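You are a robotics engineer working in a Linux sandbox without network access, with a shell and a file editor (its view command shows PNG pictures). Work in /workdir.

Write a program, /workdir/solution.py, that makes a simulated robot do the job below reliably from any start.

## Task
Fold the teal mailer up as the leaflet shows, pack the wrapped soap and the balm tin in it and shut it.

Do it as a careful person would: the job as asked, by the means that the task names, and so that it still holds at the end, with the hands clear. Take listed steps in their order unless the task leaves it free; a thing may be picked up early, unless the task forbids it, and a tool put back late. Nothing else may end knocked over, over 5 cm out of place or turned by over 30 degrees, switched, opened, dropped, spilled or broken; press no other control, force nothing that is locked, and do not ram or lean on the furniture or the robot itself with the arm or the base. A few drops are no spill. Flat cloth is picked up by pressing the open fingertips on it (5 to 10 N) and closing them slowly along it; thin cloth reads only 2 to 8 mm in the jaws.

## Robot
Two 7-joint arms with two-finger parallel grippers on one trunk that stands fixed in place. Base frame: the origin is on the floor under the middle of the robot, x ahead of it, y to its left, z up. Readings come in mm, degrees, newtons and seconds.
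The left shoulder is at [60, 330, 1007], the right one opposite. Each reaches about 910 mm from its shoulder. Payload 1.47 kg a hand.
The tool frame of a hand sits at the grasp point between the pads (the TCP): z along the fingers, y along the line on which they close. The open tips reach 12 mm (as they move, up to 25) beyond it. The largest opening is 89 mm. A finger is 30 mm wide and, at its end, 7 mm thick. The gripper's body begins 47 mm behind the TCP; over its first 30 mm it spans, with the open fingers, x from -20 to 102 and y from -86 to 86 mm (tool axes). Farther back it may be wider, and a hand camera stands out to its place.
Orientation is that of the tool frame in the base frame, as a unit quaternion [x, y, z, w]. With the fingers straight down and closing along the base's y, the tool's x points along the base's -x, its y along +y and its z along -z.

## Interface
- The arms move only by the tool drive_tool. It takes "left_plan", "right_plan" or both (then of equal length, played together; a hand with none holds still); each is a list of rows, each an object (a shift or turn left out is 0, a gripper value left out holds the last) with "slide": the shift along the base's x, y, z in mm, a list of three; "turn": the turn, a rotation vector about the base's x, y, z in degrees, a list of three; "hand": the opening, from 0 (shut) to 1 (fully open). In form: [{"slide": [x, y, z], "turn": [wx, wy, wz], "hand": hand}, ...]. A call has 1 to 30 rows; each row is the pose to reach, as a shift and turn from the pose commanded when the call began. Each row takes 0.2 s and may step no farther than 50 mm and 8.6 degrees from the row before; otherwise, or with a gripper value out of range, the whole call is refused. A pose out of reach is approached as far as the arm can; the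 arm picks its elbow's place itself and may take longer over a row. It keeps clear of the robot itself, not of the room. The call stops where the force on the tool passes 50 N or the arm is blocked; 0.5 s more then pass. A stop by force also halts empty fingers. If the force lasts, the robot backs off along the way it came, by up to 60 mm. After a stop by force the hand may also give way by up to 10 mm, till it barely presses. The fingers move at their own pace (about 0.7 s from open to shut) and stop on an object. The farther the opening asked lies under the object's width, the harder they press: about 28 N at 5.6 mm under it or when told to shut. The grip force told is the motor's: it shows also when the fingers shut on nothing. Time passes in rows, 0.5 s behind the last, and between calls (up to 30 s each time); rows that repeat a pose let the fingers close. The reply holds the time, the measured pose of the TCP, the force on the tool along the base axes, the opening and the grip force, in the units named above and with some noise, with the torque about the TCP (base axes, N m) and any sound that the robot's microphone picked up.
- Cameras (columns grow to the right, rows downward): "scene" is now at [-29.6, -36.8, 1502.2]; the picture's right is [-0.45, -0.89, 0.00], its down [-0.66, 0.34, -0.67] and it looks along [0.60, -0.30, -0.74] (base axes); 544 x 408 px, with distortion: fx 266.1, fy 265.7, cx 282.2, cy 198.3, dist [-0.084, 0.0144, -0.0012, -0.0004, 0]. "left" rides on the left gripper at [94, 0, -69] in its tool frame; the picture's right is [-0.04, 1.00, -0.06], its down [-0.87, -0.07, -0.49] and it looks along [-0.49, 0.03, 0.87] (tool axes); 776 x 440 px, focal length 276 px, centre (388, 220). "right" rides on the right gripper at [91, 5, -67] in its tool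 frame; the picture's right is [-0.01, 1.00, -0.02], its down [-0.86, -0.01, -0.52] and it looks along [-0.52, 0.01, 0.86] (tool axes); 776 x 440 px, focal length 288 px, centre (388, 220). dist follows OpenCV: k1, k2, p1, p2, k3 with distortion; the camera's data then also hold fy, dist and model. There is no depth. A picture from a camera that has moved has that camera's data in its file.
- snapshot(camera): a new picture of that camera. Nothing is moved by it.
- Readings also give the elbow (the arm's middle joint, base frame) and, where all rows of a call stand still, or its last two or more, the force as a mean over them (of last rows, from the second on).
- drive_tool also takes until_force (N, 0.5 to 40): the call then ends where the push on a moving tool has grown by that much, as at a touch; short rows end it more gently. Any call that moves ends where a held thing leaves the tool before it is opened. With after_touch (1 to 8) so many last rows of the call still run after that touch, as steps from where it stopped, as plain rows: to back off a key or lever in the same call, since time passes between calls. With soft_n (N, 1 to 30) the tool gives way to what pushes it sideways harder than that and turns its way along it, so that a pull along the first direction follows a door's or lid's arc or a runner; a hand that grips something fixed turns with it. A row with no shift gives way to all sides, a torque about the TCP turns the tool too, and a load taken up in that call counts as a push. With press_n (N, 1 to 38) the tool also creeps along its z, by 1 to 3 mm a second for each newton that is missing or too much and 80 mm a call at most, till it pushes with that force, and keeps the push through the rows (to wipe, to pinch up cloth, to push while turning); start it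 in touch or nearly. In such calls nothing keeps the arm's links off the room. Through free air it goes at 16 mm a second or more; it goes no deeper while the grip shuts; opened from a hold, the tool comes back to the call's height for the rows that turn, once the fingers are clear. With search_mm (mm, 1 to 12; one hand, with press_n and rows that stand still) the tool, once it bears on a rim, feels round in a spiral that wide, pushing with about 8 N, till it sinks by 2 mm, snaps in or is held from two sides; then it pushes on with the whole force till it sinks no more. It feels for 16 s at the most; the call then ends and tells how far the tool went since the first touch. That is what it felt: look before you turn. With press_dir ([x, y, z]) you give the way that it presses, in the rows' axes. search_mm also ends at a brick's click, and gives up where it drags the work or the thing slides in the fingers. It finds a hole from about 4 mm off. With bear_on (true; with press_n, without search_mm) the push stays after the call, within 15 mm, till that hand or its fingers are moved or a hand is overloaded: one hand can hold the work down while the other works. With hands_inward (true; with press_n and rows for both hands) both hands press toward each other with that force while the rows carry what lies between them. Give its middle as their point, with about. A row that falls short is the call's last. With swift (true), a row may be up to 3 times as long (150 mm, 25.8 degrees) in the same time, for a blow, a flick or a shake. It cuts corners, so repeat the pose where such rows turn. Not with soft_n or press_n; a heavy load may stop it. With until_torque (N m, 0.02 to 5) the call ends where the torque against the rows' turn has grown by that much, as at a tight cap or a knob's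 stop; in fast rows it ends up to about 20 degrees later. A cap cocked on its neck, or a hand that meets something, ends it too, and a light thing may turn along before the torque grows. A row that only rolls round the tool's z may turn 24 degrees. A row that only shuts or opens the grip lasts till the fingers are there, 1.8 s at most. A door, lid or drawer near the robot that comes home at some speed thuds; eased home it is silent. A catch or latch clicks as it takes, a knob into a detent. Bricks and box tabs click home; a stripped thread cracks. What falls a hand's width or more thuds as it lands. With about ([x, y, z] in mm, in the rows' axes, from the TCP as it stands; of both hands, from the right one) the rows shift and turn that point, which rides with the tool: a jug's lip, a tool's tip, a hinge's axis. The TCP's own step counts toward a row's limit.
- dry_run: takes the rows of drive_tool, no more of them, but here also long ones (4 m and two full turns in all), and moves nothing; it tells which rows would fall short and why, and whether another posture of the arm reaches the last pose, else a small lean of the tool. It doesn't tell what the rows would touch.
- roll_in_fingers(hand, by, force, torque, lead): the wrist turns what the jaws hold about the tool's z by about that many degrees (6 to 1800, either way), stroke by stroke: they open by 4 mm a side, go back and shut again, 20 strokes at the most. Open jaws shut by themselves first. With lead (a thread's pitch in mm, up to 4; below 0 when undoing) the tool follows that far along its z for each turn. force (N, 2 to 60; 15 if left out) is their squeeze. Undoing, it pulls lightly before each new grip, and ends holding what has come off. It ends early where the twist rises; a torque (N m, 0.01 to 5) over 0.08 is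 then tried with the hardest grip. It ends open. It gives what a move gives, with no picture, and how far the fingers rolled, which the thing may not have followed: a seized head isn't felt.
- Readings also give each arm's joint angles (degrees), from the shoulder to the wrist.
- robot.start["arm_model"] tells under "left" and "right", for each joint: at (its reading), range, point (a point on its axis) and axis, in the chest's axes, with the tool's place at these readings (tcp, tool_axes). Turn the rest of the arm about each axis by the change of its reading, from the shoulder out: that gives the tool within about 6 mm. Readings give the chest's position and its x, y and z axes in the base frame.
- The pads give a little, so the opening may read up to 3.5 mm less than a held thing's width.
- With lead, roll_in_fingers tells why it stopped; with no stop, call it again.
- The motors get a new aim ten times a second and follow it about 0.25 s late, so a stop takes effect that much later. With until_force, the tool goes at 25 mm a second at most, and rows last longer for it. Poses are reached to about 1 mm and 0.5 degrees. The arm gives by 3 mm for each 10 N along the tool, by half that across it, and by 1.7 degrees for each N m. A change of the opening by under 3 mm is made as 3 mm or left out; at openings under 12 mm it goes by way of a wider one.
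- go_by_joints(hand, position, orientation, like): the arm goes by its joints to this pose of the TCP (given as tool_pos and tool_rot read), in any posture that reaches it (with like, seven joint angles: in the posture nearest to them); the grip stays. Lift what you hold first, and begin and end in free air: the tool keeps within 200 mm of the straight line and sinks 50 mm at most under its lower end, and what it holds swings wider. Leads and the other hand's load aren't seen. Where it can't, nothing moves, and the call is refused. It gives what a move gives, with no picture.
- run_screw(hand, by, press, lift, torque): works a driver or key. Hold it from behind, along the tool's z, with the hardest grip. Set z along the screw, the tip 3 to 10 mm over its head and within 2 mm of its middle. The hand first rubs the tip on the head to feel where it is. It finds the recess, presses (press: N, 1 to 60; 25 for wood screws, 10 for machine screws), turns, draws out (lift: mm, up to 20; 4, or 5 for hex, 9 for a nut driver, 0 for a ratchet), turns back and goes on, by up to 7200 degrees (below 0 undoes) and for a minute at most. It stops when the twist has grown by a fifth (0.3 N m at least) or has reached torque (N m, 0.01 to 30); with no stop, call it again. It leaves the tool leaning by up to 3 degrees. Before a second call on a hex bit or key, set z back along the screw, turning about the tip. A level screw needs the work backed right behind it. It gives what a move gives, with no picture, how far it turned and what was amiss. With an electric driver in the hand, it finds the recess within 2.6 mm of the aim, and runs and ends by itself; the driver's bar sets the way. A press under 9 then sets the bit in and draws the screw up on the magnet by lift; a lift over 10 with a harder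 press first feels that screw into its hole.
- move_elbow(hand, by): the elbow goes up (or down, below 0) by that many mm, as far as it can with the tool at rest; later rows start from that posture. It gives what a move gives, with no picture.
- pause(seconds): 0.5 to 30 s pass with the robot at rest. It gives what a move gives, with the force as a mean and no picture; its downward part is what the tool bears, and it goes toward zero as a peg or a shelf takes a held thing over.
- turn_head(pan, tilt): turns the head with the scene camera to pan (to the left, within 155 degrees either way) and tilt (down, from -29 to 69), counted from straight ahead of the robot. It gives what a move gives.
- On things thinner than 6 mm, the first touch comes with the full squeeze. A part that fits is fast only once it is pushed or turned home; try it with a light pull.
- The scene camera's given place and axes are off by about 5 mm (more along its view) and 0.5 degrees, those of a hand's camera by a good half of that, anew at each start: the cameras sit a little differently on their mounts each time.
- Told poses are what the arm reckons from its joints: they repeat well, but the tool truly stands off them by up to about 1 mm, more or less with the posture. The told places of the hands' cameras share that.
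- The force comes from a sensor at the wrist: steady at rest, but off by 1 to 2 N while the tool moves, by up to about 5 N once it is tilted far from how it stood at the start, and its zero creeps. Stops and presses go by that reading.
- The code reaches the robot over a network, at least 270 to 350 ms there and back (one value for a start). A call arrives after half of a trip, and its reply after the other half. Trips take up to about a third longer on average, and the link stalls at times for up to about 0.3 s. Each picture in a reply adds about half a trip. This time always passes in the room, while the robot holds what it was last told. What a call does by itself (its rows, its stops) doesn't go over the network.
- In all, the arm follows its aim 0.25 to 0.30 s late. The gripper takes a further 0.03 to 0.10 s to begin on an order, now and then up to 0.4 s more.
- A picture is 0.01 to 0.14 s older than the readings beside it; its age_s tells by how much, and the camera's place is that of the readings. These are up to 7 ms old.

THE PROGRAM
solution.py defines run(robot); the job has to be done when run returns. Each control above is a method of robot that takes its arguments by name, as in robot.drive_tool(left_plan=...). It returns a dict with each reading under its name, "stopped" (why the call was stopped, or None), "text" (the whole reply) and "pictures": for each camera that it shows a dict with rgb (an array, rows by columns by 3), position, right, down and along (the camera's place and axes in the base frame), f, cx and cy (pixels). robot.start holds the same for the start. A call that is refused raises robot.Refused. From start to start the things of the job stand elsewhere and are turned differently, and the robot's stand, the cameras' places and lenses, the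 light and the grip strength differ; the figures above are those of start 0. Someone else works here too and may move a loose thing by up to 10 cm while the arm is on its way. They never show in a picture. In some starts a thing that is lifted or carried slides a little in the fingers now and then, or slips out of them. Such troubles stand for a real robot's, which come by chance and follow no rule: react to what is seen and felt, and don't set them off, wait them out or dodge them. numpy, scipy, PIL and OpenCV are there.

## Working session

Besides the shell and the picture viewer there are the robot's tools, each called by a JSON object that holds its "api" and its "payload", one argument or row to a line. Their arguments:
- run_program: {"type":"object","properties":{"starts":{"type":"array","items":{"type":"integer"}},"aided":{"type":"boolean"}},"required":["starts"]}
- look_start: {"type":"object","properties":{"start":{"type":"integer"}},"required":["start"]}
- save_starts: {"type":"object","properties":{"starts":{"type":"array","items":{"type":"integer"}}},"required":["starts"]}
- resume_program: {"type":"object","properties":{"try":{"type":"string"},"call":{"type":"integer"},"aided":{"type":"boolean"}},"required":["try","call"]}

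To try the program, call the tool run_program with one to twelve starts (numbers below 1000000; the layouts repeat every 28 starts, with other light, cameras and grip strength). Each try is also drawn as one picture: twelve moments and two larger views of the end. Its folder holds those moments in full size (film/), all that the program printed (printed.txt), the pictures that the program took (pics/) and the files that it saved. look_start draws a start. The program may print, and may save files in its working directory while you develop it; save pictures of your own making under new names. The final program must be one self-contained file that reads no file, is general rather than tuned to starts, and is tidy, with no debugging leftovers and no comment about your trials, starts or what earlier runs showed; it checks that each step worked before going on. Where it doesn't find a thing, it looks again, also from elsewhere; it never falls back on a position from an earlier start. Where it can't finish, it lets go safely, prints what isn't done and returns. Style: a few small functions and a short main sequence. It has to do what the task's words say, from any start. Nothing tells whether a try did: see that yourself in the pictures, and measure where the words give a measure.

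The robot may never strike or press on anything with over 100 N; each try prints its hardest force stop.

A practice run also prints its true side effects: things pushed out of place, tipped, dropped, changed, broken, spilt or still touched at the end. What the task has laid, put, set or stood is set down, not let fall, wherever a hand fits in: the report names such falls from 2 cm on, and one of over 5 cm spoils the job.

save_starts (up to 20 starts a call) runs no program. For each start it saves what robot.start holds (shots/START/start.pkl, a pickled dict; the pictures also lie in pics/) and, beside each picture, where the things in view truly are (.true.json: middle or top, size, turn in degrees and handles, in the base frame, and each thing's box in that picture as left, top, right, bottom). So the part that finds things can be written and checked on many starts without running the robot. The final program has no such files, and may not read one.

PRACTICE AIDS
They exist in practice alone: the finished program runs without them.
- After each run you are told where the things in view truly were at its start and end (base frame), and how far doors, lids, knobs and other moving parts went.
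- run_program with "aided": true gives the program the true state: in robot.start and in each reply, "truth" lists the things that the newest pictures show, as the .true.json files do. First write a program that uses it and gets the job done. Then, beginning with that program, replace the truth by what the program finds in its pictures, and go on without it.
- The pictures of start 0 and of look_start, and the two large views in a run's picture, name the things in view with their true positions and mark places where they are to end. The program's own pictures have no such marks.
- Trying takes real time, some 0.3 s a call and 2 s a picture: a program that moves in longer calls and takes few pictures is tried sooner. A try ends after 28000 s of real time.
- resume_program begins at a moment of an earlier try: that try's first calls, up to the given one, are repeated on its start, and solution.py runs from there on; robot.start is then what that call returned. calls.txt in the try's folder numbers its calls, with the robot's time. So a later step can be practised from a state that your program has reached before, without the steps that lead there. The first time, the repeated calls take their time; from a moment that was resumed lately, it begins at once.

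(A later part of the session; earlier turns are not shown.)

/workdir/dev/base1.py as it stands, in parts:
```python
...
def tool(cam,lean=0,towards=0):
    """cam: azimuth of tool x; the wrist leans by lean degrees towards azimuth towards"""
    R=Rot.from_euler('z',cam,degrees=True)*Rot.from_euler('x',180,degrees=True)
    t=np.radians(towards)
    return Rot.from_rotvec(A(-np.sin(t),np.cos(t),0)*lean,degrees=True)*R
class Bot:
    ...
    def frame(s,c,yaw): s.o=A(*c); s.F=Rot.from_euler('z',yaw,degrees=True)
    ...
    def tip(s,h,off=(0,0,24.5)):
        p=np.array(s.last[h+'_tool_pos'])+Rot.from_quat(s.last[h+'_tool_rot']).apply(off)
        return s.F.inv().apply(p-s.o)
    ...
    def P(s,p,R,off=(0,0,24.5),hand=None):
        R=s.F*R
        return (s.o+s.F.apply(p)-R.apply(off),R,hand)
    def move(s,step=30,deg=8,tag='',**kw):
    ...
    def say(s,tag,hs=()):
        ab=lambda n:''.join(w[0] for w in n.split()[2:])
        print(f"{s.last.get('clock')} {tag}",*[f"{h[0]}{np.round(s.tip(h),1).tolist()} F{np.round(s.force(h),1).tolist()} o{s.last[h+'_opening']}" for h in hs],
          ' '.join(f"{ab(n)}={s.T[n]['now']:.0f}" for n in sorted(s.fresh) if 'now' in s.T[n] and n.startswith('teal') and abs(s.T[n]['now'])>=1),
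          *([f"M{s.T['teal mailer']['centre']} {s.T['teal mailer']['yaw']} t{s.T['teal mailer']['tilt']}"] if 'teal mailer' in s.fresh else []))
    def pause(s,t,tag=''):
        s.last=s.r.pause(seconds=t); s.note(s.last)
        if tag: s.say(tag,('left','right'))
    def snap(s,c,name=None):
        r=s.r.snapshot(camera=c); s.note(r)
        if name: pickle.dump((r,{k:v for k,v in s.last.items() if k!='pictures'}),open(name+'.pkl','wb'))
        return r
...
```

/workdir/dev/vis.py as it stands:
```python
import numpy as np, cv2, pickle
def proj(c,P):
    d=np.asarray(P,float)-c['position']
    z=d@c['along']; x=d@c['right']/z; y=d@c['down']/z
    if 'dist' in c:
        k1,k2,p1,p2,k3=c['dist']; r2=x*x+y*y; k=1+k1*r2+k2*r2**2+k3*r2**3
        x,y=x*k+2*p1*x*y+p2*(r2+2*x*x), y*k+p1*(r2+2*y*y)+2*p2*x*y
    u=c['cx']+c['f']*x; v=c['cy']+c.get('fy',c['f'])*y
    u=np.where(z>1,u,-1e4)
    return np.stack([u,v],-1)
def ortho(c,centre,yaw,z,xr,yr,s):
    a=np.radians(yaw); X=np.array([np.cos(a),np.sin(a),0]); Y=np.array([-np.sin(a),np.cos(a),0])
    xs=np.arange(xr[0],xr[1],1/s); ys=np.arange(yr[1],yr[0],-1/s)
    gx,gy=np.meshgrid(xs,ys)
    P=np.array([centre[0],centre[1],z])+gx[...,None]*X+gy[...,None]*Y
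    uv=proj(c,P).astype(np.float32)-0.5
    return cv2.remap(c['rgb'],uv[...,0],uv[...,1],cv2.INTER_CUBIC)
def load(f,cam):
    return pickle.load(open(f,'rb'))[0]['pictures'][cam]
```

{"api": "run_program", "payload": {
  "starts": [7],
  "aided": true
}}

```text
start 7: the program ran to its end; ended at 41 s after 17 calls; force stops 0; side effects: gift box is still touched; picture: runs/008_start7/film.png
truly, at the start (base frame, mm): teal mailer middle [400.0, -107.0, 732.0], turned -91.0 degrees; wrapped soap middle [539.0, -270.0, 740.0], turned 1.0 degrees; teal mailer inside top [404.0, -107.0, 733.0], turned -91.0 degrees; balm tin middle [492.0, -392.0, 740.0], turned 86.0 degrees; teal mailer left back ear middle [488.0, 6.0, 732.0], turned to 0.0 degrees (shut 90.0, open 0.0); teal mailer left outer wall middle [403.0, 16.0, 732.0], turned to -0.0 degrees (shut 90.0, open 0.0); teal mailer left wall top middle [404.0, 49.0, 732.0], turned to 0.0 degrees (shut 90.0, open 0.0); teal mailer left inner wall middle [405.0, 82.0, 732.0], turned to 0.0 degrees (shut 90.0, open 0.0); teal mailer left lid wing middle [574.0, -7.0, 732.0], turned to 0.0 degrees (shut 90.0, open 0.0); teal mailer back wall middle [486.0, -109.0, 732.0], turned to -0.0 degrees (shut 90.0, open 0.0); teal mailer right inner wall middle [396.0, -295.0, 732.0], turned to 0.0 degrees (shut 90.0, open 0.0); teal mailer left front ear middle [318.0, 10.0, 732.0], turned to -0.0 degrees (shut 90.0, open 0.0); teal mailer right wall top middle [397.0, -262.0, 732.0], turned to 0.0 degrees (shut 90.0, open 0.0); teal mailer lid middle [571.0, -111.0, 732.0], turned to -0.0 degrees (shut 90.0, open 0.0); teal mailer right outer wall middle [397.0, -230.0, 732.0], turned to -0.0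 degrees (shut 90.0, open 0.0); teal mailer front wall middle [314.0, -105.0, 732.0], turned to 0.0 degrees (shut 90.0, open 0.0)
truly, at the end (base frame, mm): teal mailer middle [402.0, -107.0, 732.0], turned -91.0 degrees; wrapped soap middle [541.0, -270.0, 740.0], turned 1.0 degrees; teal mailer inside top [406.0, -107.0, 733.0], turned -91.0 degrees; balm tin middle [492.0, -392.0, 740.0], turned 86.0 degrees; teal mailer front wall middle [316.0, -106.0, 732.0], turned to 1.0 degrees (shut 90.0, open 0.0); teal mailer left outer wall middle [404.0, 16.0, 732.0], turned to 0.0 degrees (shut 90.0, open 0.0); teal mailer right front ear middle [316.0, -221.0, 732.0], turned to 0.0 degrees (shut 90.0, open 0.0); teal mailer left wall top middle [404.0, 49.0, 732.0], turned to -0.0 degrees (shut 90.0, open 0.0); teal mailer left front ear middle [319.0, 9.0, 732.0], turned to 0.0 degrees (shut 90.0, open 0.0); teal mailer left back ear middle [488.0, 7.0, 732.0], turned to 0.0 degrees (shut 90.0, open 0.0); teal mailer back wall middle [488.0, -108.0, 732.0], turned to -0.0 degrees (shut 90.0, open 0.0); teal mailer left inner wall middle [405.0, 81.0, 732.0], turned to -0.0 degrees (shut 90.0, open 0.0); teal mailer right outer wall middle [400.0, -230.0, 732.0], turned to 0.0 degrees (shut 90.0, open 0.0); teal mailer right wall top middle [400.0, -263.0, 732.0], turned to -0.0 degrees (shut 90.0, open 0.0); teal mailer left lid wing middle [575.0, -6.0, 732.0], turned to 0.0 degrees (shut 90.0, open 0.0); teal mailer lid middle [573.0, -110.0, 732.0], turned to -0.0 degrees (shut 90.0, open 0.0)
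truly, parts that move: teal mailer left back ear turns from 90 (shut) to 0 (open) degrees: 0 at the start, 0 to 0 on the way, 0 at the end; teal mailer left outer wall turns from 90 (shut) to 0 (open) degrees: -0 at the start, -0 to -0 on the way, 0 at the end; teal mailer left wall top turns from 90 (shut) to 0 (open) degrees: 0 at the start, 0 to 0 on the way, -0 at the end; teal mailer left inner wall turns from 90 (shut) to 0 (open) degrees: 0 at the start, 0 to 0 on the way, -0 at the end; teal mailer left lid wing turns from 90 (shut) to 0 (open) degrees: 0 at the start, 0 to 0 on the way, 0 at the end; teal mailer back wall turns from 90 (shut) to 0 (open) degrees: -0 at the start, -0 to -0 on the way, -0 at the end; teal mailer right inner wall turns from 90 (shut) to 0 (open) degrees: 0 at the start, 0 to 0 on the way, 0 at the end; teal mailer left front ear turns from 90 (shut) to 0 (open) degrees: -0 at the start, -0 to -0 on the way, 0 at the end
joints right [19.0, -34.0, -4.0, 141.0, -3.0, 73.0, -162.0] 0.0 [19.8, -34.1, -4.8, 141.3, -2.6, 72.7, -161.9] None
joints left [42.0, -2.0, -0.0, 125.0, 15.0, 49.0, 121.0] 0.0 [29.9, -1.9, 11.5, 124.6, 15.8, 48.5, 120.6] None
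   ! stopped in row 9 (left hand): touch
20.2 touch l[-51.8, 0.3, -4.8] F[-0.5, -0.0, 0.3] o88.9  M[400.0, -107.0, 732.0] -91.0 t0
22.6 press l[-51.7, 0.8, -5.7] F[-5.4, -4.4, 17.3] o89.2  M[400.0, -107.0, 732.0] -91.0 t0
23.8 up r[40.0, -134.8, 0.8] F[0.2, 0.0, 0.0] o0.0  M[400.0, -107.0, 732.0] -91.0 t0
25.3 y-129 r[40.5, -130.0, 0.8] F[0.1, -0.4, -0.2] o0.0  M[400.0, -107.0, 732.0] -91.0 t0
26.8 y-127 r[40.6, -129.4, 0.3] F[0.6, -3.7, 1.4] o0.0  M[401.0, -107.0, 732.0] -91.0 t0
28.3 y-126 r[40.8, -128.5, 0.3] F[0.5, -5.0, 2.1] o0.0  M[402.0, -107.0, 732.0] -91.0 t0
30.1 lift2 r[41.0, -128.2, 1.2] F[0.2, -3.1, -0.7] o0.0 fw=1 M[402.0, -107.0, 732.0] -91.0 t0
31.8 lift4 r[40.6, -128.1, 4.2] F[0.6, -2.8, -0.3] o0.0 fw=3 M[402.0, -107.0, 732.0] -91.0 t0
33.8 lift8 r[40.0, -126.6, 8.1] F[0.0, -0.2, -0.2] o0.0 fw=1 M[402.0, -107.0, 732.0] -91.0 t0
35.7 lift12 r[39.9, -125.6, 12.8] F[0.1, -0.2, -0.1] o0.0 fw=1 M[402.0, -107.0, 732.0] -91.0 t0
38.0 lift20 r[40.3, -123.6, 20.7] F[0.0, -0.2, -0.1] o0.0 fw=1 M[402.0, -107.0, 732.0] -91.0 t0
40.0 in r[40.4, -118.8, 18.6] F[0.0, -0.1, -0.2] o0.0 fw=1 M[402.0, -107.0, 732.0] -91.0 t0
40.0 s fw=1 M[402.0, -107.0, 732.0] -91.0 t0
```

```bash
cd /workdir; cat runs/008_start7/calls.txt | head -8; cat dev/kin.py dev/base1.py > solution.py; cat >> solution.py <<'E'
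def run(robot):
    b=Bot(robot)
    b.frame((400,-107,730.1),-91.3)
    RR=tool(0,4,-90)
    b.move(right=b.P((40,-128,15),RR),tag='turn')
    b.move(right=b.P((40,-128,-10),RR),step=2,until_force=2,tag='touch')
    z=b.tip('right')[2]+0.3
    b.move(right=b.P((40,-110,z),RR),step=1,until_force=2,tag='edge')
    y=b.tip('right')[1]
    b.move(right=[b.P((40,y+4,z),RR)]*2+[b.P((40,y+4+dz*dz/112,z+dz),RR) for dz in (3,7,12,18)],step=10,tag=f'lift')
    b.pause(1,'hold')
    b.pause(3,'hold')
    b.snap('right','a'); b.say('s')
    b.move(right=b.P((40,-135,15),RR),tag='back')
    b.pause(3,'hold')
E
```

```text
1 7.1 s go_by_joints
2 13.4 s go_by_joints
3 16.0 s drive_tool
4 17.6 s drive_tool
5 20.2 s drive_tool
6 22.6 s drive_tool
7 23.8 s drive_tool
8 25.3 s drive_tool
```

{"api": "resume_program", "payload": {
  "try": "008_start7",
  "call": 6,
  "aided": true
}}

```text
start 7: the program ran to its end; ended at 46 s after 9 calls; force stops 0; side effects: the hand isn't clear of gift box; picture: runs/009_start7/film.png
truly, at the start (base frame, mm): teal mailer middle [400.0, -107.0, 732.0], turned -91.0 degrees; wrapped soap middle [539.0, -270.0, 740.0], turned 1.0 degrees; teal mailer inside top [404.0, -107.0, 733.0], turned -91.0 degrees; balm tin middle [492.0, -392.0, 740.0], turned 86.0 degrees; teal mailer left back ear middle [488.0, 6.0, 732.0], turned to 0.0 degrees (shut 90.0, open 0.0); teal mailer left outer wall middle [403.0, 16.0, 732.0], turned to -0.0 degrees (shut 90.0, open 0.0); teal mailer left wall top middle [404.0, 49.0, 732.0], turned to 0.0 degrees (shut 90.0, open 0.0); teal mailer left inner wall middle [405.0, 82.0, 732.0], turned to 0.0 degrees (shut 90.0, open 0.0); teal mailer left lid wing middle [574.0, -7.0,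 732.0], turned to 0.0 degrees (shut 90.0, open 0.0); teal mailer back wall middle [486.0, -109.0, 732.0], turned to -0.0 degrees (shut 90.0, open 0.0); teal mailer right inner wall middle [396.0, -295.0, 732.0], turned to 0.0 degrees (shut 90.0, open 0.0); teal mailer left front ear middle [318.0, 10.0, 732.0], turned to -0.0 degrees (shut 90.0, open 0.0); teal mailer right wall top middle [397.0, -262.0, 732.0], turned to 0.0 degrees (shut 90.0, open 0.0); teal mailer lid middle [571.0, -111.0, 732.0], turned to -0.0 degrees (shut 90.0, open 0.0); teal mailer right outer wall middle [397.0, -230.0, 732.0], turned to -0.0 degrees (shut 90.0, open 0.0); teal mailer front wall middle [314.0, -105.0, 732.0], turned to 0.0 degrees (shut 90.0, open 0.0)
truly, at the end (base frame, mm): teal mailer middle [401.0, -107.0, 732.0], turned -91.0 degrees; wrapped soap middle [539.0, -270.0, 740.0], turned 1.0 degrees; teal mailer inside top [405.0, -107.0, 733.0], turned -91.0 degrees; balm tin middle [492.0, -392.0, 740.0], turned 86.0 degrees; teal mailer front wall middle [315.0, -104.0, 732.0], turned to -0.0 degrees (shut 90.0, open 0.0); teal mailer left outer wall middle [404.0, 16.0, 732.0], turned to -0.0 degrees (shut 90.0, open 0.0); teal mailer left wall top middle [405.0, 49.0, 732.0], turned to 0.0 degrees (shut 90.0, open 0.0); teal mailer right front ear middle [313.0, -219.0, 732.0], turned to 0.0 degrees (shut 90.0, open 0.0); teal mailer back wall middle [487.0, -109.0, 732.0], turned to 0.0 degrees (shut 90.0, open 0.0); teal mailer left back ear middle [489.0, 6.0, 732.0], turned to 0.0 degrees (shut 90.0, open 0.0); teal mailer left front ear middle [319.0, 10.0, 732.0], turned to 0.0 degrees (shut 90.0, open 0.0); teal mailer left inner wall middle [406.0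, 81.0, 732.0], turned to 0.0 degrees (shut 90.0, open 0.0); teal mailer right outer wall middle [398.0, -230.0, 732.0], turned to 0.0 degrees (shut 90.0, open 0.0); teal mailer left lid wing middle [575.0, -7.0, 732.0], turned to 0.0 degrees (shut 90.0, open 0.0); teal mailer lid middle [571.0, -111.0, 732.0], turned to 0.0 degrees (shut 90.0, open 0.0); teal mailer right wall top middle [397.0, -262.0, 732.0], turned to -0.0 degrees (shut 90.0, open 0.0)
truly, parts that move: teal mailer left back ear turns from 90 (shut) to 0 (open) degrees: 0 at the start, 0 to 0 on the way, 0 at the end; teal mailer left outer wall turns from 90 (shut) to 0 (open) degrees: -0 at the start, -0 to -0 on the way, -0 at the end; teal mailer left wall top turns from 90 (shut) to 0 (open) degrees: 0 at the start, 0 to 0 on the way, 0 at the end; teal mailer left inner wall turns from 90 (shut) to 0 (open) degrees: 0 at the start, 0 to 0 on the way, 0 at the end; teal mailer left lid wing turns from 90 (shut) to 0 (open) degrees: 0 at the start, 0 to 0 on the way, 0 at the end; teal mailer back wall turns from 90 (shut) to 0 (open) degrees: -0 at the start, -0 to -0 on the way, 0 at the end; teal mailer right inner wall turns from 90 (shut) to 0 (open) degrees: 0 at the start, 0 to 0 on the way, 0 at the end; teal mailer left front ear turns from 90 (shut) to 0 (open) degrees: -0 at the start, -0 to -0 on the way, 0 at the end
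   ! the right forearm leant on something, up to 36 N | hardest press of base, trunk or arm so far: 35 N | stops so far: 1 | stopped in row 12 (right hand): the arm was blocked (forearm on something outside); the commanded pose is now the measured one
25.9 turn r[42.2, -128.0, 14.5] F[0.2, -0.2, -0.1] o0.0  M[401.0, -107.0, 732.0] -91.0 t0
   ! the right forearm leant on something, up to 57 N | hardest press of base, trunk or arm so far: 54 N | stops so far: 2 | stopped in row 7 (right hand): the arm was blocked (forearm on something outside); the commanded pose is now the measured one
28.3 touch r[44.3, -126.2, 4.1] F[0.6, -0.2, -0.4] o0.0  M[401.0, -107.0, 732.0] -91.0 t0
   ! the right forearm leant on something, up to 99 N | hardest press of base, trunk or arm so far: 98 N | stops so far: 3 | stopped in row 3 (right hand): the arm was blocked (forearm on something outside); the commanded pose is now the measured one
31.1 edge r[47.3, -123.2, 2.1] F[0.1, -0.1, -0.3] o0.0  M[401.0, -107.0, 732.0] -91.0 t0
   ! the right forearm leant on something, up to 77 N | hardest press of base, trunk or arm so far: 98 N | stops so far: 4 | stopped in row 2 (right hand): the arm was blocked (forearm on something outside); the commanded pose is now the measured one
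33.1 lift r[35.1, -120.7, 3.1] F[0.1, -0.2, -0.2] o0.0  M[401.0, -107.0, 732.0] -91.0 t0
35.0 hold l[-50.1, 1.3, -4.3] F[-0.6, -0.2, -0.2] o88.9 r[35.1, -120.9, 3.1] F[0.2, -0.1, -0.5] o0.0  M[401.0, -107.0, 732.0] -91.0 t0
38.9 hold l[-50.1, 1.3, -4.3] F[-0.6, -0.2, -0.2] o88.9 r[35.1, -120.9, 3.1] F[0.3, 0.0, -0.2] o0.0  M[401.0, -107.0, 732.0] -91.0 t0
38.9 s  M[401.0, -107.0, 732.0] -91.0 t0
   ! the right forearm leant on something, up to 56 N | hardest press of base, trunk or arm so far: 98 N | stops so far: 5 | stopped in row 1 (right hand): the arm was blocked (forearm on something outside); the commanded pose is now the measured one
41.5 back r[25.4, -125.1, 5.1] F[0.5, 0.2, -0.3] o0.0  M[401.0, -107.0, 732.0] -91.0 t0
45.4 hold l[-49.7, 1.3, -4.2] F[-0.6, -0.2, -0.2] o88.9 r[25.3, -125.1, 5.2] F[0.2, -0.2, -0.3] o0.0  M[401.0, -107.0, 732.0] -91.0 t0
```

```bash
cd /workdir; ls runs/009_start7/film; python3 -c "
from PIL import Image
import pickle
im=Image.open('runs/009_start7/film.png'); print(im.size)
import glob
f=sorted(glob.glob('runs/009_start7/film/*'))[-1]; im=Image.open(f); print(im.size); im.save('pics/a.png')
d=pickle.load(open('runs/009_start7/a.pkl','rb'))[1]; print(d['right_joint angles'],d['right_elbow'],d['left_joint angles'],d['left_elbow'])
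"
```

```text
00_0s.png
01_7s.png
02_7s.png
03_13s.png
04_20s.png
05_26s.png
06_26s.png
07_31s.png
08_39s.png
09_45s.png
10_45s.png
11_46s.png
(1280, 1000)
(640, 400)
[117.4, -21.6, -83.9, 162.4, -60.6, 31.5, -174.8] [154.0, -396.8, 1281.0] [32.9, 25.8, 13.5, 128.2, 17.5, 17.0, 116.9] [198.9, 225.9, 1248.9]
```

View /workdir/pics/a.png

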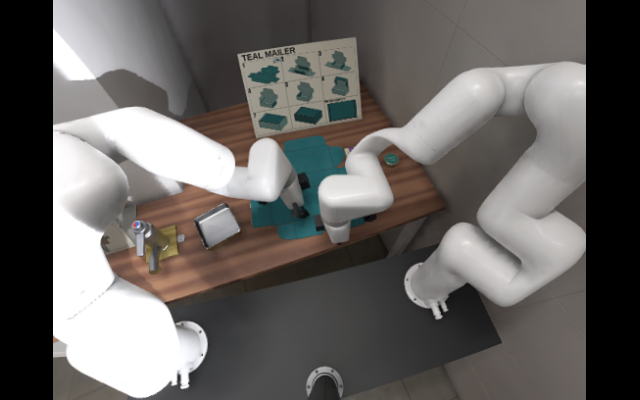

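```bash
cd /workdir; cat >> dev/base1.py <<'E'
    def bear(s,h,n):
        s.move(**{h:[(*s.cmd[h],None)]*6},press_n=n,press_dir=[0,0,-1],bear_on=True,tag='bear')
E
cat dev/kin.py dev/base1.py > solution.py; cat >> solution.py <<'E'
def run(robot):
    b=Bot(robot)
    print(robot.start.keys())
    b.frame((400,-107,730.1),-91.3)
    b.bear('left',25)
    RR=tool(180,4,-90)
    b.move(right=b.P((50,-128,15),RR),tag='turn')
    b.move(right=b.P((50,-128,-10),RR),step=2,until_force=2,tag='touch')
    z=b.tip('right')[2]+0.3
    b.move(right=b.P((50,-110,z),RR),step=1,until_force=2,tag='edge')
    y=b.tip('right')[1]
    b.move(right=[b.P((50,y+4,z),RR)]*2+[b.P((50,y+4+dz*dz/112,z+dz),RR) for dz in (3,7,12,18)],step=10,tag=f'lift')
    b.pause(1,'hold')
    b.pause(3,'hold')
    b.snap('right','a'); b.say('s')
    b.move(right=b.P((50,-135,15),RR),tag='back')
    b.pause(3,'hold')
E
```

```text
(no output)
```

{"api": "resume_program", "payload": {
  "try": "008_start7",
  "call": 5,
  "aided": true
}}

```text
start 7: the program ran to its end; ended at 45 s after 10 calls; force stops 0; side effects: gift box is still touched; picture: runs/010_start7/film.png
truly, at the start (base frame, mm): teal mailer middle [400.0, -107.0, 732.0], turned -91.0 degrees; wrapped soap middle [539.0, -270.0, 740.0], turned 1.0 degrees; teal mailer inside top [404.0, -107.0, 733.0], turned -91.0 degrees; balm tin middle [492.0, -392.0, 740.0], turned 86.0 degrees; teal mailer left back ear middle [488.0, 6.0, 732.0], turned to 0.0 degrees (shut 90.0, open 0.0); teal mailer left outer wall middle [403.0, 16.0, 732.0], turned to -0.0 degrees (shut 90.0, open 0.0); teal mailer left wall top middle [404.0, 49.0, 732.0], turned to 0.0 degrees (shut 90.0, open 0.0); teal mailer left inner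 wall middle [405.0, 82.0, 732.0], turned to 0.0 degrees (shut 90.0, open 0.0); teal mailer left lid wing middle [574.0, -7.0, 732.0], turned to 0.0 degrees (shut 90.0, open 0.0); teal mailer back wall middle [486.0, -109.0, 732.0], turned to -0.0 degrees (shut 90.0, open 0.0); teal mailer right inner wall middle [396.0, -295.0, 732.0], turned to 0.0 degrees (shut 90.0, open 0.0); teal mailer left front ear middle [318.0, 10.0, 732.0], turned to -0.0 degrees (shut 90.0, open 0.0); teal mailer right wall top middle [397.0, -262.0, 732.0], turned to 0.0 degrees (shut 90.0, open 0.0); teal mailer lid middle [571.0, -111.0, 732.0], turned to -0.0 degrees (shut 90.0, open 0.0); teal mailer right outer wall middle [397.0, -230.0, 732.0], turned to -0.0 degrees (shut 90.0, open 0.0); teal mailer front wall middle [314.0, -105.0, 732.0], turned to 0.0 degrees (shut 90.0, open 0.0)
truly, at the end (base frame, mm): teal mailer middle [401.0, -107.0, 732.0], turned -91.0 degrees; wrapped soap middle [539.0, -270.0, 740.0], turned 1.0 degrees; teal mailer inside top [405.0, -107.0, 733.0], turned -91.0 degrees; balm tin middle [492.0, -392.0, 740.0], turned 86.0 degrees; teal mailer left outer wall middle [404.0, 16.0, 732.0], turned to 0.0 degrees (shut 90.0, open 0.0); teal mailer front wall middle [315.0, -105.0, 732.0], turned to 0.0 degrees (shut 90.0, open 0.0); teal mailer right front ear middle [313.0, -220.0, 732.0], turned to 0.0 degrees (shut 90.0, open 0.0); teal mailer left wall top middle [405.0, 49.0, 732.0], turned to -0.0 degrees (shut 90.0, open 0.0); teal mailer left back ear middle [488.0, 5.0, 732.0], turned to 0.0 degrees (shut 90.0, open 0.0); teal mailer back wall middle [487.0, -109.0, 732.0], turned to -0.0 degrees (shut 90.0, open 0.0); teal mailer left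 front ear middle [319.0, 10.0, 732.0], turned to 0.0 degrees (shut 90.0, open 0.0); teal mailer left inner wall middle [405.0, 81.0, 732.0], turned to -0.0 degrees (shut 90.0, open 0.0); teal mailer right outer wall middle [398.0, -230.0, 732.0], turned to 0.0 degrees (shut 90.0, open 0.0); teal mailer left lid wing middle [575.0, -8.0, 732.0], turned to 0.0 degrees (shut 90.0, open 0.0); teal mailer right wall top middle [397.0, -263.0, 732.0], turned to -0.0 degrees (shut 90.0, open 0.0); teal mailer lid middle [571.0, -111.0, 732.0], turned to -0.0 degrees (shut 90.0, open 0.0)
truly, parts that move: teal mailer left back ear turns from 90 (shut) to 0 (open) degrees: 0 at the start, 0 to 0 on the way, 0 at the end; teal mailer left outer wall turns from 90 (shut) to 0 (open) degrees: -0 at the start, -0 to -0 on the way, 0 at the end; teal mailer left wall top turns from 90 (shut) to 0 (open) degrees: 0 at the start, 0 to 0 on the way, -0 at the end; teal mailer left inner wall turns from 90 (shut) to 0 (open) degrees: 0 at the start, 0 to 0 on the way, -0 at the end; teal mailer left lid wing turns from 90 (shut) to 0 (open) degrees: 0 at the start, 0 to 0 on the way, 0 at the end; teal mailer back wall turns from 90 (shut) to 0 (open) degrees: -0 at the start, -0 to -0 on the way, -0 at the end; teal mailer right inner wall turns from 90 (shut) to 0 (open) degrees: 0 at the start, 0 to 0 on the way, 0 at the end; teal mailer left front ear turns from 90 (shut) to 0 (open) degrees: -0 at the start, -0 to -0 on the way, 0 at the end
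dict_keys(['stopped', 'text', 'clock', 'left_tool_pos', 'left_tool_rot', 'left_ft_force', 'left_torque', 'left_opening', 'left_grip_force', 'left_joint angles', 'left_elbow', 'right_tool_pos', 'right_tool_rot', 'right_ft_force', 'right_torque', 'right_opening', 'right_grip_force', 'right_joint angles', 'right_elbow', "left joints allow a turn about the tool's z of", 'chest position', 'chest axes', 'head pan, tilt', 'stopped in row 9 (left hand)', 'truth', 'pictures', 'arm_model'])
22.4 bear l[-51.3, 1.5, -5.8] F[-7.4, -5.8, 24.9] o89.6  M[401.0, -107.0, 732.0] -91.0 t0
25.8 turn r[50.1, -127.9, 15.1] F[0.3, -0.1, -0.3] o0.0  M[401.0, -107.0, 732.0] -91.0 t0
   ! stopped in row 10 (right hand): touch
28.6 touch r[50.5, -128.5, 0.5] F[0.1, -0.1, -0.1] o0.0  M[401.0, -107.0, 732.0] -91.0 t0
   ! stopped in row 10 (right hand): touch
31.4 edge r[49.3, -119.8, 1.7] F[0.8, 0.5, 3.0] o0.0  M[401.0, -107.0, 732.0] -91.0 t0
33.5 lift r[50.5, -114.1, 17.3] F[0.3, -0.3, -0.6] o0.0  M[401.0, -107.0, 732.0] -91.0 t0
35.4 hold l[-51.0, 1.9, -5.9] F[-6.6, -4.9, 24.1] o89.6 r[50.3, -114.1, 17.4] F[0.1, -0.2, -0.2] o0.0  M[401.0, -107.0, 732.0] -91.0 t0
39.3 hold l[-51.0, 1.9, -5.9] F[-6.5, -4.7, 24.0] o89.6 r[50.3, -114.1, 17.4] F[0.3, -0.3, -0.1] o0.0  M[401.0, -107.0, 732.0] -91.0 t0
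39.3 s  M[401.0, -107.0, 732.0] -91.0 t0
41.1 back r[50.9, -136.1, 13.2] F[0.1, -0.1, -0.1] o0.0  M[401.0, -107.0, 732.0] -91.0 t0
45.0 hold l[-50.9, 2.0, -5.9] F[-6.3, -4.5, 23.9] o89.6 r[50.7, -136.4, 13.3] F[0.1, 0.1, -0.2] o0.0  M[401.0, -107.0, 732.0] -91.0 t0
```

```bash
cd /workdir; cat dev/kin.py dev/base1.py > solution.py; cat >> solution.py <<'E'
def run(robot):
    b=Bot(robot)
    b.frame((400,-107,730.1),-91.3)
    RR=tool(180)
    b.move(right=[b.P((50,-128,5),RR)]*2,tag='turn')
    b.move(right=[b.P((50,-126,-1.5),RR)]*2,step=2,tag='down')
    y=-116
    b.move(right=[b.P((50,y,-1.5),RR)]*2,step=3,tag='edge')
    b.move(right=[b.P((50,y+dz*dz/112,dz),RR) for dz in (2,7,12,18)],step=10,tag=f'lift')
    b.pause(1,'hold')
    b.pause(3,'hold')
    b.snap('right','a'); b.say('s')
    b.move(right=b.P((50,-135,15),RR),tag='back')
    b.pause(3,'hold')
    # tip shape
    for cam,lean in ((180,0),(180,10),(180,20),(180,35),(180,50),(270,0),(270,-15),(270,-30),(270,-45)):
        R=tool(cam,lean,-90) if cam==180 else tool(180,-lean,0)
        b.move(right=b.P((80,-135,22),R))
        b.move(right=b.P((80,-135,-3),R),step=2,until_force=2)
        z=b.tip('right')[2]
        b.move(right=[b.P((80,-135,z-1),R)]*3,tag=f'{cam} {lean}')
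E
```

```text
(no output)
```

{"api": "resume_program", "payload": {
  "try": "010_start7",
  "call": 7,
  "aided": true
}}

```text
start 7: the program ran to its end; ended at 99 s after 36 calls; force stops 1, the hardest at 51 N; side effects: the hand isn't clear of gift box; pressed on wall right with the arm or base; picture: runs/011_start7/film.png
truly, at the start (base frame, mm): teal mailer middle [400.0, -107.0, 732.0], turned -91.0 degrees; wrapped soap middle [539.0, -270.0, 740.0], turned 1.0 degrees; teal mailer inside top [404.0, -107.0, 733.0], turned -91.0 degrees; balm tin middle [492.0, -392.0, 740.0], turned 86.0 degrees; teal mailer left back ear middle [488.0, 6.0, 732.0], turned to 0.0 degrees (shut 90.0, open 0.0); teal mailer left outer wall middle [403.0, 16.0, 732.0], turned to -0.0 degrees (shut 90.0, open 0.0); teal mailer left wall top middle [404.0, 49.0, 732.0], turned to 0.0 degrees (shut 90.0, open 0.0); teal mailer left inner wall middle [405.0, 82.0, 732.0], turned to 0.0 degrees (shut 90.0, open 0.0); teal mailer left lid wing middle [574.0, -7.0, 732.0], turned to 0.0 degrees (shut 90.0, open 0.0); teal mailer back wall middle [486.0, -109.0, 732.0], turned to -0.0 degrees (shut 90.0, open 0.0); teal mailer right inner wall middle [396.0, -295.0, 732.0], turned to 0.0 degrees (shut 90.0, open 0.0); teal mailer left front ear middle [318.0, 10.0, 732.0], turned to -0.0 degrees (shut 90.0, open 0.0); teal mailer right wall top middle [397.0, -262.0, 732.0], turned to 0.0 degrees (shut 90.0, open 0.0); teal mailer lid middle [571.0, -111.0, 732.0], turned to -0.0 degrees (shut 90.0, open 0.0); teal mailer right outer wall middle [397.0, -230.0, 732.0], turned to -0.0 degrees (shut 90.0, open 0.0); teal mailer front wall middle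 [314.0, -105.0, 732.0], turned to 0.0 degrees (shut 90.0, open 0.0)
truly, at the end (base frame, mm): teal mailer middle [403.0, -106.0, 732.0], turned -91.0 degrees; wrapped soap middle [541.0, -271.0, 740.0], turned 1.0 degrees; teal mailer inside top [407.0, -107.0, 733.0], turned -91.0 degrees; balm tin middle [492.0, -392.0, 740.0], turned 86.0 degrees; teal mailer left outer wall middle [405.0, 17.0, 732.0], turned to 0.0 degrees (shut 90.0, open 0.0); teal mailer right front ear middle [317.0, -220.0, 732.0], turned to 0.0 degrees (shut 90.0, open 0.0); teal mailer front wall middle [317.0, -105.0, 732.0], turned to 0.6 degrees (shut 90.0, open 0.0); teal mailer left front ear middle [320.0, 10.0, 732.0], turned to 0.0 degrees (shut 90.0, open 0.0); teal mailer back wall middle [489.0, -108.0, 732.0], turned to 0.0 degrees (shut 90.0, open 0.0); teal mailer left wall top middle [406.0, 49.0, 732.0], turned to -0.0 degrees (shut 90.0, open 0.0); teal mailer left back ear middle [490.0, 7.0, 732.0], turned to 0.0 degrees (shut 90.0, open 0.0); teal mailer left inner wall middle [406.0, 82.0, 732.0], turned to -0.0 degrees (shut 90.0, open 0.0); teal mailer right outer wall middle [401.0, -229.0, 732.0], turned to 0.0 degrees (shut 90.0, open 0.0); teal mailer right wall top middle [400.0, -262.0, 732.0], turned to -0.0 degrees (shut 90.0, open 0.0); teal mailer lid middle [574.0, -109.0, 732.0], turned to -0.0 degrees (shut 90.0, open 0.0); teal mailer right inner wall middle [400.0, -295.0, 732.0], turned to -0.0 degrees (shut 90.0, open 0.0)
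truly, parts that move: teal mailer left back ear turns from 90 (shut) to 0 (open) degrees: 0 at the start, 0 to 0 on the way, 0 at the end; teal mailer left outer wall turns from 90 (shut) to 0 (open) degrees: -0 at the start, -0 to -0 on the way, 0 at the end; teal mailer left wall top turns from 90 (shut) to 0 (open) degrees: 0 at the start, 0 to 0 on the way, -0 at the end; teal mailer left inner wall turns from 90 (shut) to 0 (open) degrees: 0 at the start, 0 to 0 on the way, -0 at the end; teal mailer left lid wing turns from 90 (shut) to 0 (open) degrees: 0 at the start, 0 to 0 on the way, 0 at the end; teal mailer back wall turns from 90 (shut) to 0 (open) degrees: -0 at the start, -0 to -0 on the way, 0 at the end; teal mailer right inner wall turns from 90 (shut) to 0 (open) degrees: 0 at the start, 0 to 0 on the way, -0 at the end; teal mailer left front ear turns from 90 (shut) to 0 (open) degrees: -0 at the start, -0 to -0 on the way, 0 at the end
 F[0.2, -1.2, 3.7] o0.0  M[403.0, -108.0, 732.0] -91.0 t0
   ! the right forearm leant on something, up to 57 N | stops so far: 3, the hardest at 51 N | stopped in row 2 (right hand): the arm was blocked (forearm on something outside); the commanded pose is now the measured one
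   ! the right forearm leant on something, up to 13 N | stops so far: 3, the hardest at 51 N | stopped in row 7 (right hand): touch
   ! the right forearm leant on something, up to 73 N | hardest press of base, trunk or arm so far: 72 N | stops so far: 4, the hardest at 51 N | stopped in row 2 (right hand): the arm was blocked (forearm on something outside); the commanded pose is now the measured one
90.7 270 -15 r[75.3, -137.2, 3.0] F[-1.3, -0.2, 1.9] o0.0  M[403.0, -107.0, 732.0] -91.0 t0
   ! the right forearm leant on something, up to 76 N | hardest press of base, trunk or arm so far: 72 N | stops so far: 5, the hardest at 51 N | stopped in row 2 (right hand): the arm was blocked (forearm on something outside); the commanded pose is now the measured one
   ! the right forearm leant on something, up to 69 N | hardest press of base, trunk or arm so far: 72 N | stops so far: 6, the hardest at 51 N | stopped in row 2 (right hand): the arm was blocked (forearm on something outside); the commanded pose is now the measured one
   ! the right forearm leant on something, up to 71 N | hardest press of base, trunk or arm so far: 72 N | stops so far: 7, the hardest at 51 N | stopped in row 2 (right hand): the arm was blocked (forearm on something outside); the commanded pose is now the measured one
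94.3 270 -30 r[80.4, -141.4, 2.4] F[-2.7, -0.1, 4.4] o0.0  M[403.0, -106.0, 732.0] -91.0 t0
   ! the right forearm leant on something, up to 77 N | hardest press of base, trunk or arm so far: 74 N | stops so far: 8, the hardest at 51 N | stopped in row 2 (right hand): the arm was blocked (forearm on something outside); the commanded pose is now the measured one
   ! the right forearm leant on something, up to 76 N | hardest press of base, trunk or arm so far: 74 N | stops so far: 8, the hardest at 51 N | stopped in row 2 (right hand): touch
   ! the right forearm leant on something, up to 52 N | hardest press of base, trunk or arm so far: 74 N | stops so far: 9, the hardest at 51 N | stopped in row 2 (right hand): the arm was blocked (forearm on something outside); the commanded pose is now the measured one
99.3 270 -45 r[85.3, -145.0, 2.1] F[2.3, 0.1, 2.9] o0.0  M[403.0, -106.0, 732.0] -91.0 t0
```

```bash
cd /workdir; head -22 runs/011_start7/printed.txt | cut -c1-170
```

```text
27.1 turn r[50.2, -127.8, 5.0] F[-0.1, -0.1, -0.2] o0.0  M[401.0, -107.0, 732.0] -91.0 t0
29.1 down r[49.8, -126.3, -0.1] F[-0.5, -1.9, 3.7] o0.0  M[401.0, -107.0, 732.0] -91.0 t0
31.0 edge r[50.5, -119.5, -0.2] F[-0.1, -8.6, 8.4] o0.0  M[401.0, -107.0, 732.0] -91.0 t0
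32.8 lift r[49.6, -113.6, 18.2] F[0.2, -0.1, -0.1] o0.0  M[402.0, -107.0, 732.0] -91.0 t0
34.6 hold l[-49.9, 2.7, -6.1] F[-5.5, -4.7, 25.1] o89.6 r[49.8, -114.0, 18.0] F[-0.1, -0.0, -0.1] o0.0  M[402.0, -107.0, 732.0] -91.0 t0
38.5 hold l[-49.9, 2.8, -6.1] F[-5.4, -4.8, 25.1] o89.6 r[49.8, -114.0, 18.0] F[0.1, 0.0, -0.3] o0.0  M[402.0, -107.0, 732.0] -91.0 t0
38.5 s  M[402.0, -107.0, 732.0] -91.0 t0
40.3 back r[50.1, -135.3, 14.9] F[0.1, 0.0, -0.3] o0.0  M[402.0, -107.0, 732.0] -91.0 t0
44.2 hold l[-49.8, 2.8, -6.1] F[-5.2, -4.8, 25.0] o89.6 r[50.1, -135.2, 14.9] F[0.0, -0.1, -0.3] o0.0  M[402.0, -108.0, 732.0] -91.0 t0
   ! stops so far: 1, the hardest at 51 N | stopped in row 13 (right hand): the force on the tool passed its limit at 51 N (the readings are from after the stop); the com
   ! stops so far: 1, the hardest at 51 N
50.8 180 0 r[79.9, -134.8, -0.1] F[0.7, -0.6, 3.2] o0.0  M[402.0, -108.0, 732.0] -91.0 t0
   ! the right forearm leant on something, up to 13 N | stops so far: 2, the hardest at 51 N | stopped in row 2 (right hand): the arm was blocked (forearm on something ou
   ! the right forearm leant on something, up to 6 N | stops so far: 2, the hardest at 51 N | stopped in row 11 (right hand): touch
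   ! stops so far: 2, the hardest at 51 N
58.3 180 10 r[79.6, -134.8, 0.8] F[-0.1, -0.5, 3.5] o0.0  M[403.0, -108.0, 732.0] -91.0 t0
   ! stops so far: 2, the hardest at 51 N
   ! stops so far: 2, the hardest at 51 N | stopped in row 13 (right hand): touch
   ! stops so far: 2, the hardest at 51 N
64.7 180 20 r[80.6, -134.9, 1.5] F[4.7, -1.5, 7.4] o0.0  M[403.0, -108.0, 732.0] -91.0 t0
   ! stops so far: 2, the hardest at 51 N
   ! stops so far: 2, the hardest at 51 N | stopped in row 12 (right hand): touch
```

```bash
cd /workdir; cat >> dev/vis.py <<'E'
import json,glob
def truth(s):
    seen={}
    for f in glob.glob(f'/workdir/shots/{s}/pics/*.true.json'):
        for t in json.load(open(f))['things']: seen[t['name']]=t
    return seen
def start(s): return pickle.load(open(f'/workdir/shots/{s}/start.pkl','rb'))
E
python3 - <<'E'
import sys; sys.path.insert(0,'dev')
from vis import *
from PIL import Image
S=0.27
tiles=[]
for s in range(28):
    d=start(s); T=truth(s); z=T['teal mailer']['foot_top_z'][0]
    ims=[ortho(d['pictures'][c],(0,0),-90,z,(-550,850),(0,1150),S) for c in('scene','left','right')]
    sat=[(im.astype(int).max(2)-im.astype(int).min(2))/(im.max(2)+40.) for im in ims]
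    k=np.argmax(np.stack([cv2.blur(x,(3,3)) for x in sat]),0)
    im=np.choose(k[...,None],ims).astype(np.uint8).copy()
    for y in(330,-330): cv2.circle(im,(int((550-y)*S),int((1150-60)*S)),int(60*S),(255,255,0),1); cv2.circle(im,(int((550-y)*S),int((1150-60)*S)),int(715*S),(255,255,255),1)
    cv2.putText(im,str(s),(5,25),0,0.8,(255,255,0),2)
    tiles.append(im)
M=np.vstack([np.hstack(tiles[i*4:i*4+4]) for i in range(4)]); Image.fromarray(M).save('pics/a.png')
M=np.vstack([np.hstack(tiles[i*4:i*4+4]) for i in range(4,7)]); Image.fromarray(M).save('pics/b.png')
E
```

```text
(no output)
```

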